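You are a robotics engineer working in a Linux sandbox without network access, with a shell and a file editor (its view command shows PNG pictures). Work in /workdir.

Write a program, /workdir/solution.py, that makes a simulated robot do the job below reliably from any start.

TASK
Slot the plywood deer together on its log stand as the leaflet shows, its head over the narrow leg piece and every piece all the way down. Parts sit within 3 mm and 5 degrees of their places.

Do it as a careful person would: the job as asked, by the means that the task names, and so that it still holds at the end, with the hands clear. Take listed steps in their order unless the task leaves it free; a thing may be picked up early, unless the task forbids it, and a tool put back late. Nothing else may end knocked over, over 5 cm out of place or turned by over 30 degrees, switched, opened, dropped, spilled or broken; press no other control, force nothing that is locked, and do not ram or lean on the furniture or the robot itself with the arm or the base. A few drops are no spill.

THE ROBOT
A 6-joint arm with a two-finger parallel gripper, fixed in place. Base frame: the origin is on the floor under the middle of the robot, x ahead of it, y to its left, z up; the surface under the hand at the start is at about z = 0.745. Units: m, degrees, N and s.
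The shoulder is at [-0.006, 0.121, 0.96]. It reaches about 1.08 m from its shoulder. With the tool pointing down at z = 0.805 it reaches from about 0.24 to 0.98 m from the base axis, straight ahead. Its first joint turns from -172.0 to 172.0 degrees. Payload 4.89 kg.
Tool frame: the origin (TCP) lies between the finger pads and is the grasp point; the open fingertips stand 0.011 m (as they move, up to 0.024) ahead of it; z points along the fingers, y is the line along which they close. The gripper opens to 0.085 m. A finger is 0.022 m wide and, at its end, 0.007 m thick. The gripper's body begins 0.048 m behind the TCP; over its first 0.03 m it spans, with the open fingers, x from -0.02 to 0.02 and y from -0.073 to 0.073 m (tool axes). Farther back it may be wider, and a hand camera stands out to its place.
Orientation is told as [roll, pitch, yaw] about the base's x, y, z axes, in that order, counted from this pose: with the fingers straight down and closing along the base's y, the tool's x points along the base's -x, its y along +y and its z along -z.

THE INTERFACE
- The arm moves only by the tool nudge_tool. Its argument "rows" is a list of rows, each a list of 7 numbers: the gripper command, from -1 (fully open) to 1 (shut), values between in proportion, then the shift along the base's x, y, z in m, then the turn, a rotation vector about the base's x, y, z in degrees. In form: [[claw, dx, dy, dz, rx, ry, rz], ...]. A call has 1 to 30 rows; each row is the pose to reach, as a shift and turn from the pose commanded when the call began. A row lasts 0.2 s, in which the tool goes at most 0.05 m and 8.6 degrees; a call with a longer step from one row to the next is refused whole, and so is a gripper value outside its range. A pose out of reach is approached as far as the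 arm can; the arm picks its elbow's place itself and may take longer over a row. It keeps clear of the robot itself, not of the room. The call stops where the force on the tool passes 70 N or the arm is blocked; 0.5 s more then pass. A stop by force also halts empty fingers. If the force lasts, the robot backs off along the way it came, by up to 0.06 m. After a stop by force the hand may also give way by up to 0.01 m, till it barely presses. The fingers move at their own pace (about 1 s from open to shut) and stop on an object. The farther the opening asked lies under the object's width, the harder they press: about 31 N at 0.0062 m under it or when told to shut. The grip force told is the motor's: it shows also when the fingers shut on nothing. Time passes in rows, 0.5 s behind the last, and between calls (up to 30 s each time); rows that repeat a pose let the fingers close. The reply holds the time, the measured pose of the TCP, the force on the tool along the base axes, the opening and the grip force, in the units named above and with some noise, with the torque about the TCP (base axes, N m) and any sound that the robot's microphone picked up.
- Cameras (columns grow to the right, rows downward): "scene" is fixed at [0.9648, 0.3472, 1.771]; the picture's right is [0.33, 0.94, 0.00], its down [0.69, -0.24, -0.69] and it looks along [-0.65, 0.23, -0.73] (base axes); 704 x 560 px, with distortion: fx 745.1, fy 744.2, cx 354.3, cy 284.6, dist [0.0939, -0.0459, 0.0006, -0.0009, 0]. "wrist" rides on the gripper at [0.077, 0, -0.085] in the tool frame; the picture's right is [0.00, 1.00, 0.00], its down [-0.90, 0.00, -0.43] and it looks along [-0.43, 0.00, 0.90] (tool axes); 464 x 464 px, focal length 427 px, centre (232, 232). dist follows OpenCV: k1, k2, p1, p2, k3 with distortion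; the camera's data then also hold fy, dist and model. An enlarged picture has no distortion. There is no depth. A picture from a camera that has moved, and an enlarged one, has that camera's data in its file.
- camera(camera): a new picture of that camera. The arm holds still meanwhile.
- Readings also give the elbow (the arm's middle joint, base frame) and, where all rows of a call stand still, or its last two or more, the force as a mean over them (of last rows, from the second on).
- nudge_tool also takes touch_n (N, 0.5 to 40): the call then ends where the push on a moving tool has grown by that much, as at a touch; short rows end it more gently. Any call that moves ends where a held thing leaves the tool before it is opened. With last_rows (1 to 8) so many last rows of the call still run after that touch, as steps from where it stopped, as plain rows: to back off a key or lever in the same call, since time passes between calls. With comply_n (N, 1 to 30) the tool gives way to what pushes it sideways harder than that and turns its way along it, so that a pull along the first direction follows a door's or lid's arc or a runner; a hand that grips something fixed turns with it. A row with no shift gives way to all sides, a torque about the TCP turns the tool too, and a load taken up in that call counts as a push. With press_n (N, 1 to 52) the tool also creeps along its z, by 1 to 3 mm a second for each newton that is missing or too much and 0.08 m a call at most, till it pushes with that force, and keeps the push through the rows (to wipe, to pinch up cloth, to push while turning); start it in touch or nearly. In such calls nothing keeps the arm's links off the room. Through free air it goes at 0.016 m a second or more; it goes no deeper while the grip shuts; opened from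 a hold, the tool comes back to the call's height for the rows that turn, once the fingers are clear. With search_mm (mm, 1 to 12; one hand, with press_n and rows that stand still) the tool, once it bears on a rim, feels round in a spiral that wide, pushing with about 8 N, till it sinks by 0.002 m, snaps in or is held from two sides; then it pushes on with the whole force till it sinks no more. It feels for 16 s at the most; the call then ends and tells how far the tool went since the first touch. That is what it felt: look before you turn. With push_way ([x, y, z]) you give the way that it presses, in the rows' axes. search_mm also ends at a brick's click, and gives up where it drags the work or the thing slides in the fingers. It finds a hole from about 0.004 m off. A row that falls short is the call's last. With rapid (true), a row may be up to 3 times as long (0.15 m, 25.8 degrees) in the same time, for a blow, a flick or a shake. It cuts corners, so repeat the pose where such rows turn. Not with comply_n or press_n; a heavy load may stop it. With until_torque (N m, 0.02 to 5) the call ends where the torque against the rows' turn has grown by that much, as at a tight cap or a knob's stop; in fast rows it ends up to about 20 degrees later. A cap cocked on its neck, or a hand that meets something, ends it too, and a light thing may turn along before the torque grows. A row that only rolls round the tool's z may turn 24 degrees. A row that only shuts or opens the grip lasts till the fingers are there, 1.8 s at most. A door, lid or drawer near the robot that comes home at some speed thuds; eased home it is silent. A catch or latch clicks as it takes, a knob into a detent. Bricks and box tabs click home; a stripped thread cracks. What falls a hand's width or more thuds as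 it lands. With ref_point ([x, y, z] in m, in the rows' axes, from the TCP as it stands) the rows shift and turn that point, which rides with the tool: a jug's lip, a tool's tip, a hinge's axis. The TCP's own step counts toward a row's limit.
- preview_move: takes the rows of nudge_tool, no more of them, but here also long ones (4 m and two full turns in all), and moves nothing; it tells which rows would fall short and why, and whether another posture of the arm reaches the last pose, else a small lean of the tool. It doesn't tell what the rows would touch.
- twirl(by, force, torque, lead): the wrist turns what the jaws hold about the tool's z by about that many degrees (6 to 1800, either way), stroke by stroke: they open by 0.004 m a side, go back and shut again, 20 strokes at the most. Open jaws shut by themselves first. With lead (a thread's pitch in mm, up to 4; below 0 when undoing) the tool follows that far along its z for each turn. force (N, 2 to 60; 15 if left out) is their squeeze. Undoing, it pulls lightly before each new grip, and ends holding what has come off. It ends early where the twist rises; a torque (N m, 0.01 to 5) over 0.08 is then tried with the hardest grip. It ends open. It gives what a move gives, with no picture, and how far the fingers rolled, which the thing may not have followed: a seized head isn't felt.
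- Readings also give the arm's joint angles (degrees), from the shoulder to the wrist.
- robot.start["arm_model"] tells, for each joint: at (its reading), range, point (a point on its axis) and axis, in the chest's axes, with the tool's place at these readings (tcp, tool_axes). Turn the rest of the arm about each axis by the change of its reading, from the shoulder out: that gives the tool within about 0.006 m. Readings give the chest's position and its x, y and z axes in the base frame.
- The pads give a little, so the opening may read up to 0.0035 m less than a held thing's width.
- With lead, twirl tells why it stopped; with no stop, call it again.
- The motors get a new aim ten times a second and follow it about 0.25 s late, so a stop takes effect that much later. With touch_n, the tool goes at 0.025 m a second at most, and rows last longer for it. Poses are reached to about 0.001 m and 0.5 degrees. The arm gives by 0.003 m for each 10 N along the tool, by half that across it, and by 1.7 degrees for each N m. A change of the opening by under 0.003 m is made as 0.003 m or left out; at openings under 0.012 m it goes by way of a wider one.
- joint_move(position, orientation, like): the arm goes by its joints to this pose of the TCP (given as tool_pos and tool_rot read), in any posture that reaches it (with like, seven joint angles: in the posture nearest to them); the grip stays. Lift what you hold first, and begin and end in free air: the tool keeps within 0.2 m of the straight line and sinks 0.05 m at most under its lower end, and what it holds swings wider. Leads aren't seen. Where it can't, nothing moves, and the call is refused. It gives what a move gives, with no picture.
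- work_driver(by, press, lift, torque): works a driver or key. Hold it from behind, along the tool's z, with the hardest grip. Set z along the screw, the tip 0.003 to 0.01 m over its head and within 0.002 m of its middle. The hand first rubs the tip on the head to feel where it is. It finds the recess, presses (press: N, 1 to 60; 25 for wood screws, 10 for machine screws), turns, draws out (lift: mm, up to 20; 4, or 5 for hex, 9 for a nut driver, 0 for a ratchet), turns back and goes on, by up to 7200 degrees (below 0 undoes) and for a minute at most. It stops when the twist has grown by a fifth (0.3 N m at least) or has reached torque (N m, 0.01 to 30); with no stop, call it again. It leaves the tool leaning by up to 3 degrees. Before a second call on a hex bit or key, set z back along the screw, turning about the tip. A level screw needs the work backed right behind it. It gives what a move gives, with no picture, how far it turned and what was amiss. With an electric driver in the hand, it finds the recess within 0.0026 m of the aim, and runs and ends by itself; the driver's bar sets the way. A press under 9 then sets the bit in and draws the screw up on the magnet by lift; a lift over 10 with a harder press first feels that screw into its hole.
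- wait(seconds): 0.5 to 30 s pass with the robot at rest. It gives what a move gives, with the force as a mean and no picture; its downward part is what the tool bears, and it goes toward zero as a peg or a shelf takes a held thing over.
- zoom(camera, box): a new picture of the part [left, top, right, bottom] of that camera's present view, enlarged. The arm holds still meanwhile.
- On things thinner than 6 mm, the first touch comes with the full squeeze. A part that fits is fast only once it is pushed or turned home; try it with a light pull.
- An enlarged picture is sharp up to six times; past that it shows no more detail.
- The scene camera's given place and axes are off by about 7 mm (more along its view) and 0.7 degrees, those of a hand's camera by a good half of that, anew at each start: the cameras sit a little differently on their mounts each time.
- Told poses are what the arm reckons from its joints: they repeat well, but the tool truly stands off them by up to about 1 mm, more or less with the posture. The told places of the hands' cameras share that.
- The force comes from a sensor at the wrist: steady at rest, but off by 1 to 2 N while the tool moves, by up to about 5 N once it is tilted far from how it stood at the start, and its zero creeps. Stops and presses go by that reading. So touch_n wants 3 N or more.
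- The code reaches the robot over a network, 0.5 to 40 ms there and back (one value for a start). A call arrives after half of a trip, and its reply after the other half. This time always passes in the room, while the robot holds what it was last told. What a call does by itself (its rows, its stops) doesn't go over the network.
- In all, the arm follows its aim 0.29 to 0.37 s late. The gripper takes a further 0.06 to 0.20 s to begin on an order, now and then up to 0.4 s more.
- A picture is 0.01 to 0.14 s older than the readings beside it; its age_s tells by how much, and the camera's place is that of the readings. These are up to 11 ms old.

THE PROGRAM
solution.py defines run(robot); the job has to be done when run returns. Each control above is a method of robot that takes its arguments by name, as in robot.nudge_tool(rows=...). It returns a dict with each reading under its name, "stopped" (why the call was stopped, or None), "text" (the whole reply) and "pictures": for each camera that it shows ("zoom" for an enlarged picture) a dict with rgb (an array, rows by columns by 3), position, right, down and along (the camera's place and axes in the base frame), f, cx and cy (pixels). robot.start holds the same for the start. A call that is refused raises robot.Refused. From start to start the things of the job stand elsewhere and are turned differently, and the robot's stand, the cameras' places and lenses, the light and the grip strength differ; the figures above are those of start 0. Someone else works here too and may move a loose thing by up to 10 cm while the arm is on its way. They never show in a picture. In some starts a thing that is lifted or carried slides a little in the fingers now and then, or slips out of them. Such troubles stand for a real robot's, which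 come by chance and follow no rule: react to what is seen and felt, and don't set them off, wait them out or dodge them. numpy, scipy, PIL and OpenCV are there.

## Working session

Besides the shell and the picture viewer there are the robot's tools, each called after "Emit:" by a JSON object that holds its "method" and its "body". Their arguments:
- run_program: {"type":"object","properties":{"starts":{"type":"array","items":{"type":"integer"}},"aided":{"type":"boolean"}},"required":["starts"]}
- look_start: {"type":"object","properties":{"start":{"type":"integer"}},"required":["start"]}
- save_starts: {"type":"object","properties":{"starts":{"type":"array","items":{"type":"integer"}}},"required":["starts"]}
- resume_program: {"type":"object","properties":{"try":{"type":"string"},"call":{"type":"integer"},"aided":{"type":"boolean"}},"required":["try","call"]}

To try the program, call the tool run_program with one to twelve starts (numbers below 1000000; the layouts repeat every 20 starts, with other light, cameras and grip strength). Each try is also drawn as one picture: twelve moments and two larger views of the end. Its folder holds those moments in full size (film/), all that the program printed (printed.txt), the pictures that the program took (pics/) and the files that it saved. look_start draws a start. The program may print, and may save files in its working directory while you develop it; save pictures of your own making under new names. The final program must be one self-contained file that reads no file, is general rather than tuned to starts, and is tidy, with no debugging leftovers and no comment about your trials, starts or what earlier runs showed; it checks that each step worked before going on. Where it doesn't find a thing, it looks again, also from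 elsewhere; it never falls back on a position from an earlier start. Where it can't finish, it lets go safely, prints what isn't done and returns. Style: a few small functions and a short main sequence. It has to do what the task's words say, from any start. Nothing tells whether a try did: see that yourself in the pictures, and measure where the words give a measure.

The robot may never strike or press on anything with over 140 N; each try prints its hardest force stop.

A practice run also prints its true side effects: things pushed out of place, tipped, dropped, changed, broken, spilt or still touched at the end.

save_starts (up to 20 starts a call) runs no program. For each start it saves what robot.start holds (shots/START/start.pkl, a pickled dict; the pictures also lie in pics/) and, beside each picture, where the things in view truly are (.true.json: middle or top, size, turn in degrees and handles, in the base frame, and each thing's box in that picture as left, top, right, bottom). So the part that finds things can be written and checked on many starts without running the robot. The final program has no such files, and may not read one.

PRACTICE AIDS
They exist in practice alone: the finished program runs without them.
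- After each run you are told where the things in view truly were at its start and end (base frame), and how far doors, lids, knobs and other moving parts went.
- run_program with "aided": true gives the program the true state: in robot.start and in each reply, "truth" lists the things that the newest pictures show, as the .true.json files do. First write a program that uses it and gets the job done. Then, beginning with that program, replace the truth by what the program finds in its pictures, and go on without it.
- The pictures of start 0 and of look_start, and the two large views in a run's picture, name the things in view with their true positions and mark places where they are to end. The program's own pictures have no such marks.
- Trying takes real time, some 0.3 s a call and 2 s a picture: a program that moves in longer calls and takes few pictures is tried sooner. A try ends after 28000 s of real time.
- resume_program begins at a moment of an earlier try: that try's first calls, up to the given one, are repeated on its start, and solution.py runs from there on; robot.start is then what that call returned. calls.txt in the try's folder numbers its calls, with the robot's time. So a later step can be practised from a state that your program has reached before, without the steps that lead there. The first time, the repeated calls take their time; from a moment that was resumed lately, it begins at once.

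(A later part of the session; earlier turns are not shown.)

View /workdir/runs/047_start340/film.png

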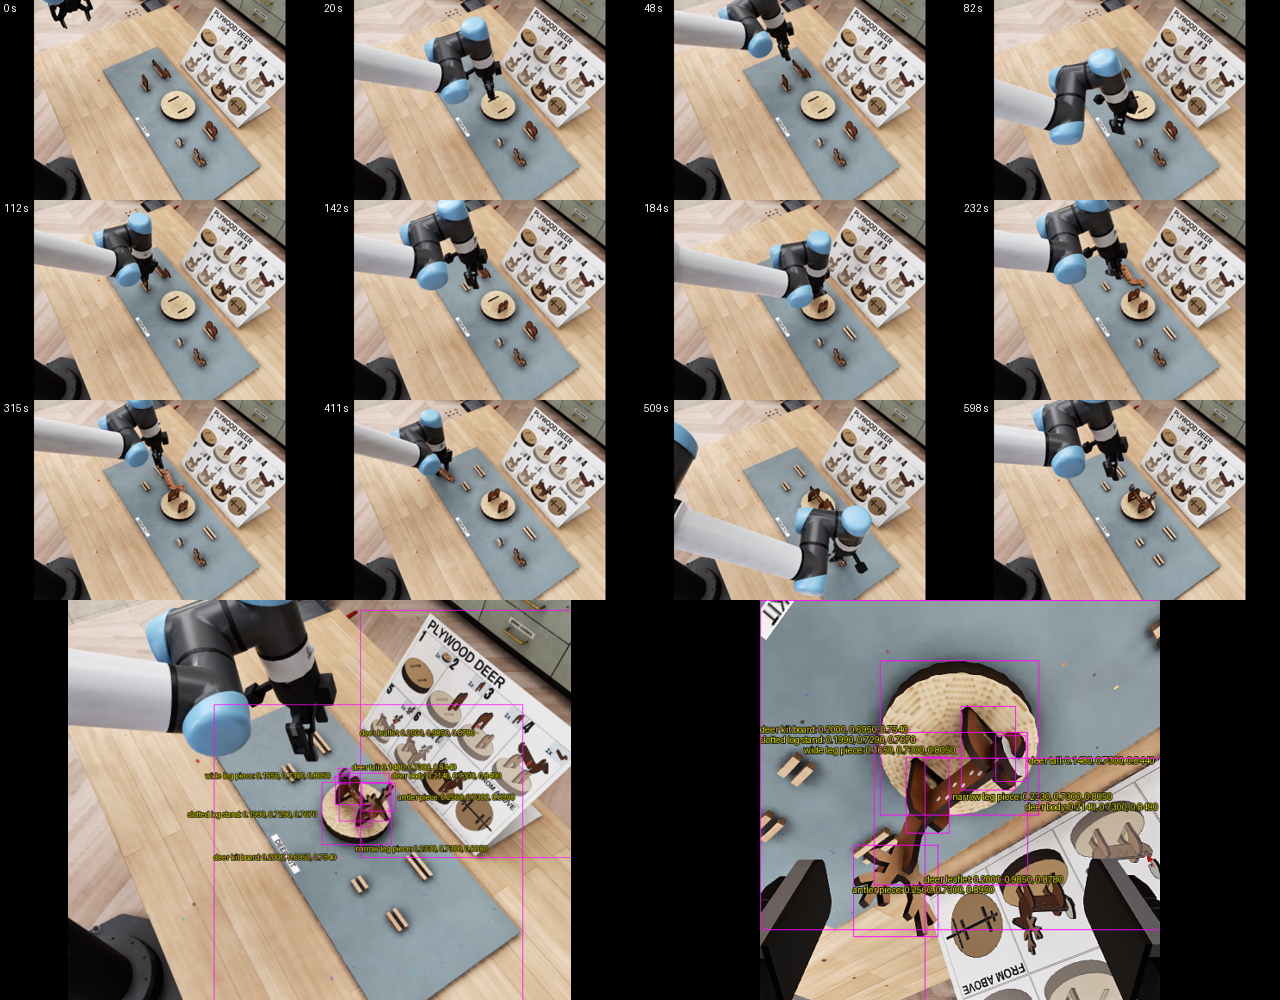

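```bash
cd /workdir; cmp solution.py runs/047_start343/solution.py && cmp solution.py runs/046_start320/solution.py && echo same; grep -nE "open\(|pickle|truth|aided|imwrite|imread|print\(|sleep" solution.py; grep -n "#" solution.py | grep -v -- "-----" | cut -c1-170; for d in runs/04[67]_*; do [ -s $d/printed.txt ] && echo "$d: $(tr '\n' '|' < $d/printed.txt)"; done
python - <<'E'
import cv2,glob,numpy as np
ims=[]
for d in sorted(glob.glob('/workdir/runs/04[67]_*')):
    im=cv2.imread(sorted(glob.glob(d+'/pics/*zoom.png'))[-1]); im=cv2.resize(im,(250,250),interpolation=cv2.INTER_AREA); cv2.putText(im,d[-3:],(5,22),0,0.7,(0,0,255),2); ims.append(im)
cv2.imwrite('/tmp/ends.png',np.vstack([np.hstack(ims[k:k+6]) for k in range(0,24,6)]))
E
```

```text
same
1214:            print(f"{self.todo()[0].name}: {trouble}")
1226:        print(lost)
1228:    print("Not fitted:", ", ".join(piece.name for piece in job.todo()))
107:        self.marks, self.blot = self.cloud, 3.5 * step  # it shows no edges farther than blot from these points
220:        self.lifts = [(tool, width) for tool, width in self.grips if width > 6][:4]  # these stand it up from flat
242:# The stand's bark is ragged, so it is known by its slots: the short one is on the +x side.
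278:LIGHTNESS = np.float32([1.3, 0.3, 0])  # the burnt edges differ most from the faces in red
279:UNKNOWN = 0.2  # the evidence for an edge that is hidden or off the picture
572:        # The tool lands a little off each aim, so the reckoning follows its readings only in part.
617:SURE, SEEN, POOR = 0.55, 0.4, 0.28  # shares of a model's edges that the pictures bear out
618:ON_BOARD, FREE = (4, 4, 0.5, 0.01, 0.01, 3), (4, 4, 3, 4, 4, 4)  # slacks for a fit
656:        self.mount = ORIGIN  # how the hand's camera truly sits, from where it is told to
659:        self.fixtures = []   # the leaflet and the holders
660:        self.loose = {}      # piece: its frame
661:        self.fitted = []     # the pieces that are in their seats
662:        self.homes = {}      # piece: its frame in its holder
663:        self.last_seen = {}  # piece: its frame when it was last seen or let go
664:        self.held = []       # the piece in the hand, with its frame in the tool's
665:        self.tare = 0        # what the hand seemed to bear when it was last free
666:        self.missed = []     # tool poses at which a grip failed
668:    # what stands where
717:    # looking
899:    # planning
993:    # picking up
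1035:        offset = (inv(arm.tool) @ frame - inv(grip))[:3, 3] * (1, 0, 1)  # the pads centre it along y
1039:    # putting in
1066:        # The hand's camera sees the piece edge-on, so alone it is trusted only with small slides.
1087:            view.blocks.pop()  # the held piece, which is now the one to be measured
1179:    # the sequence
runs/047_start332: narrow leg piece: it slipped out of the fingers|wide leg piece: it slipped out of the fingers|
runs/047_start336: antlers: it slipped out of the fingers|
runs/047_start339: narrow leg piece: it slipped out of the fingers|
runs/047_start340: body: it slipped out of the fingers|body: it is no longer where it was|
```

View /tmp/ends.png

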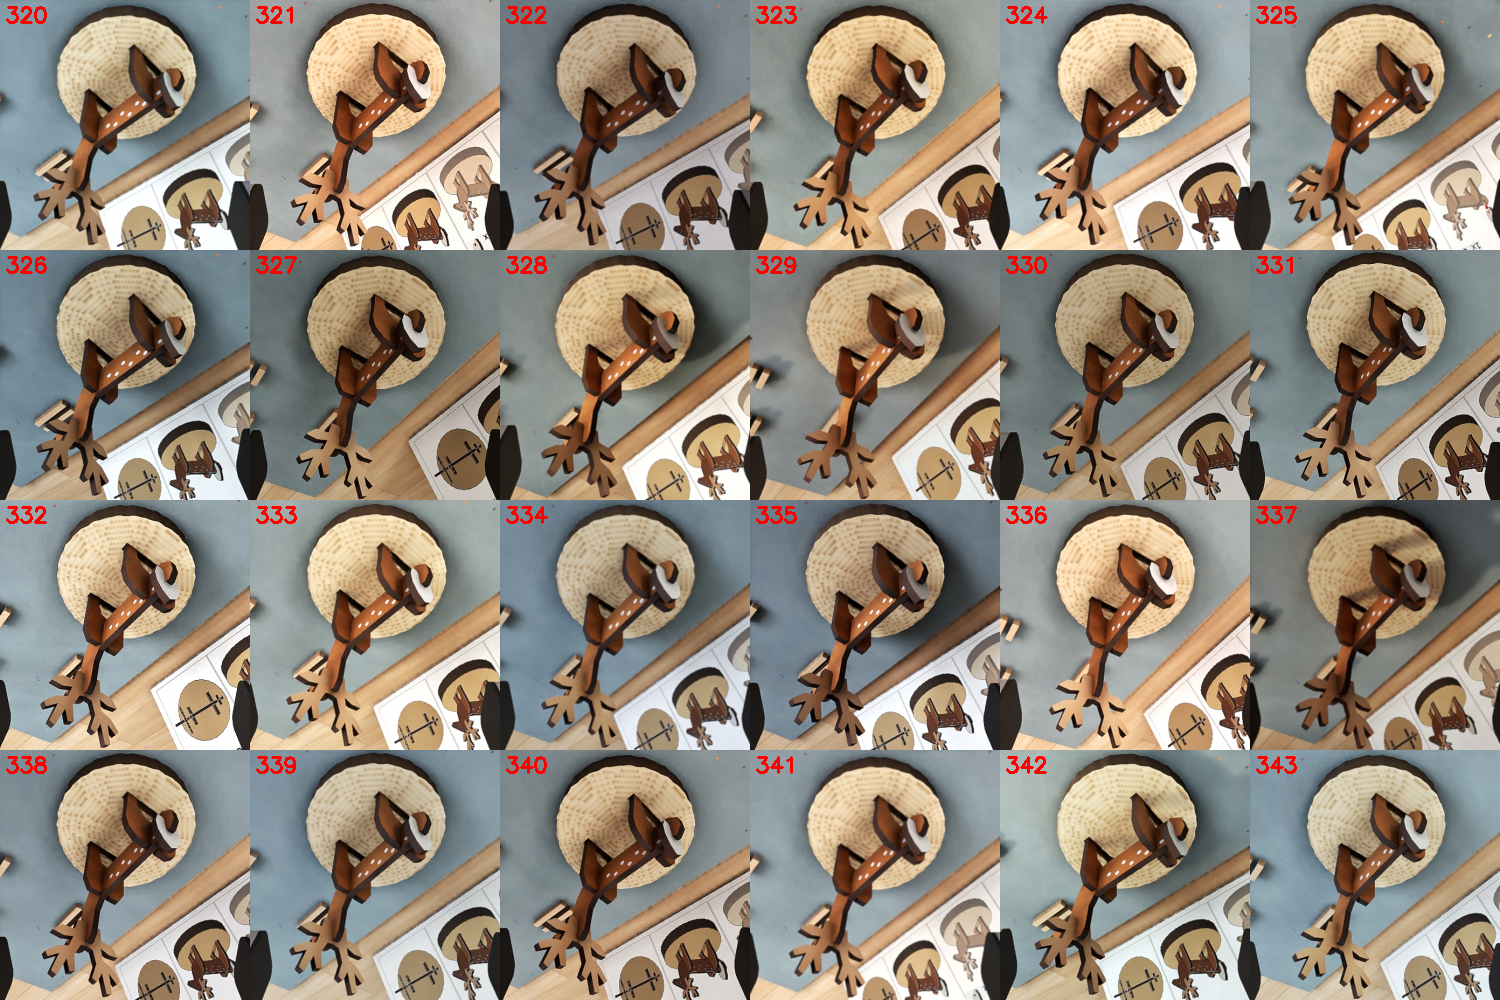

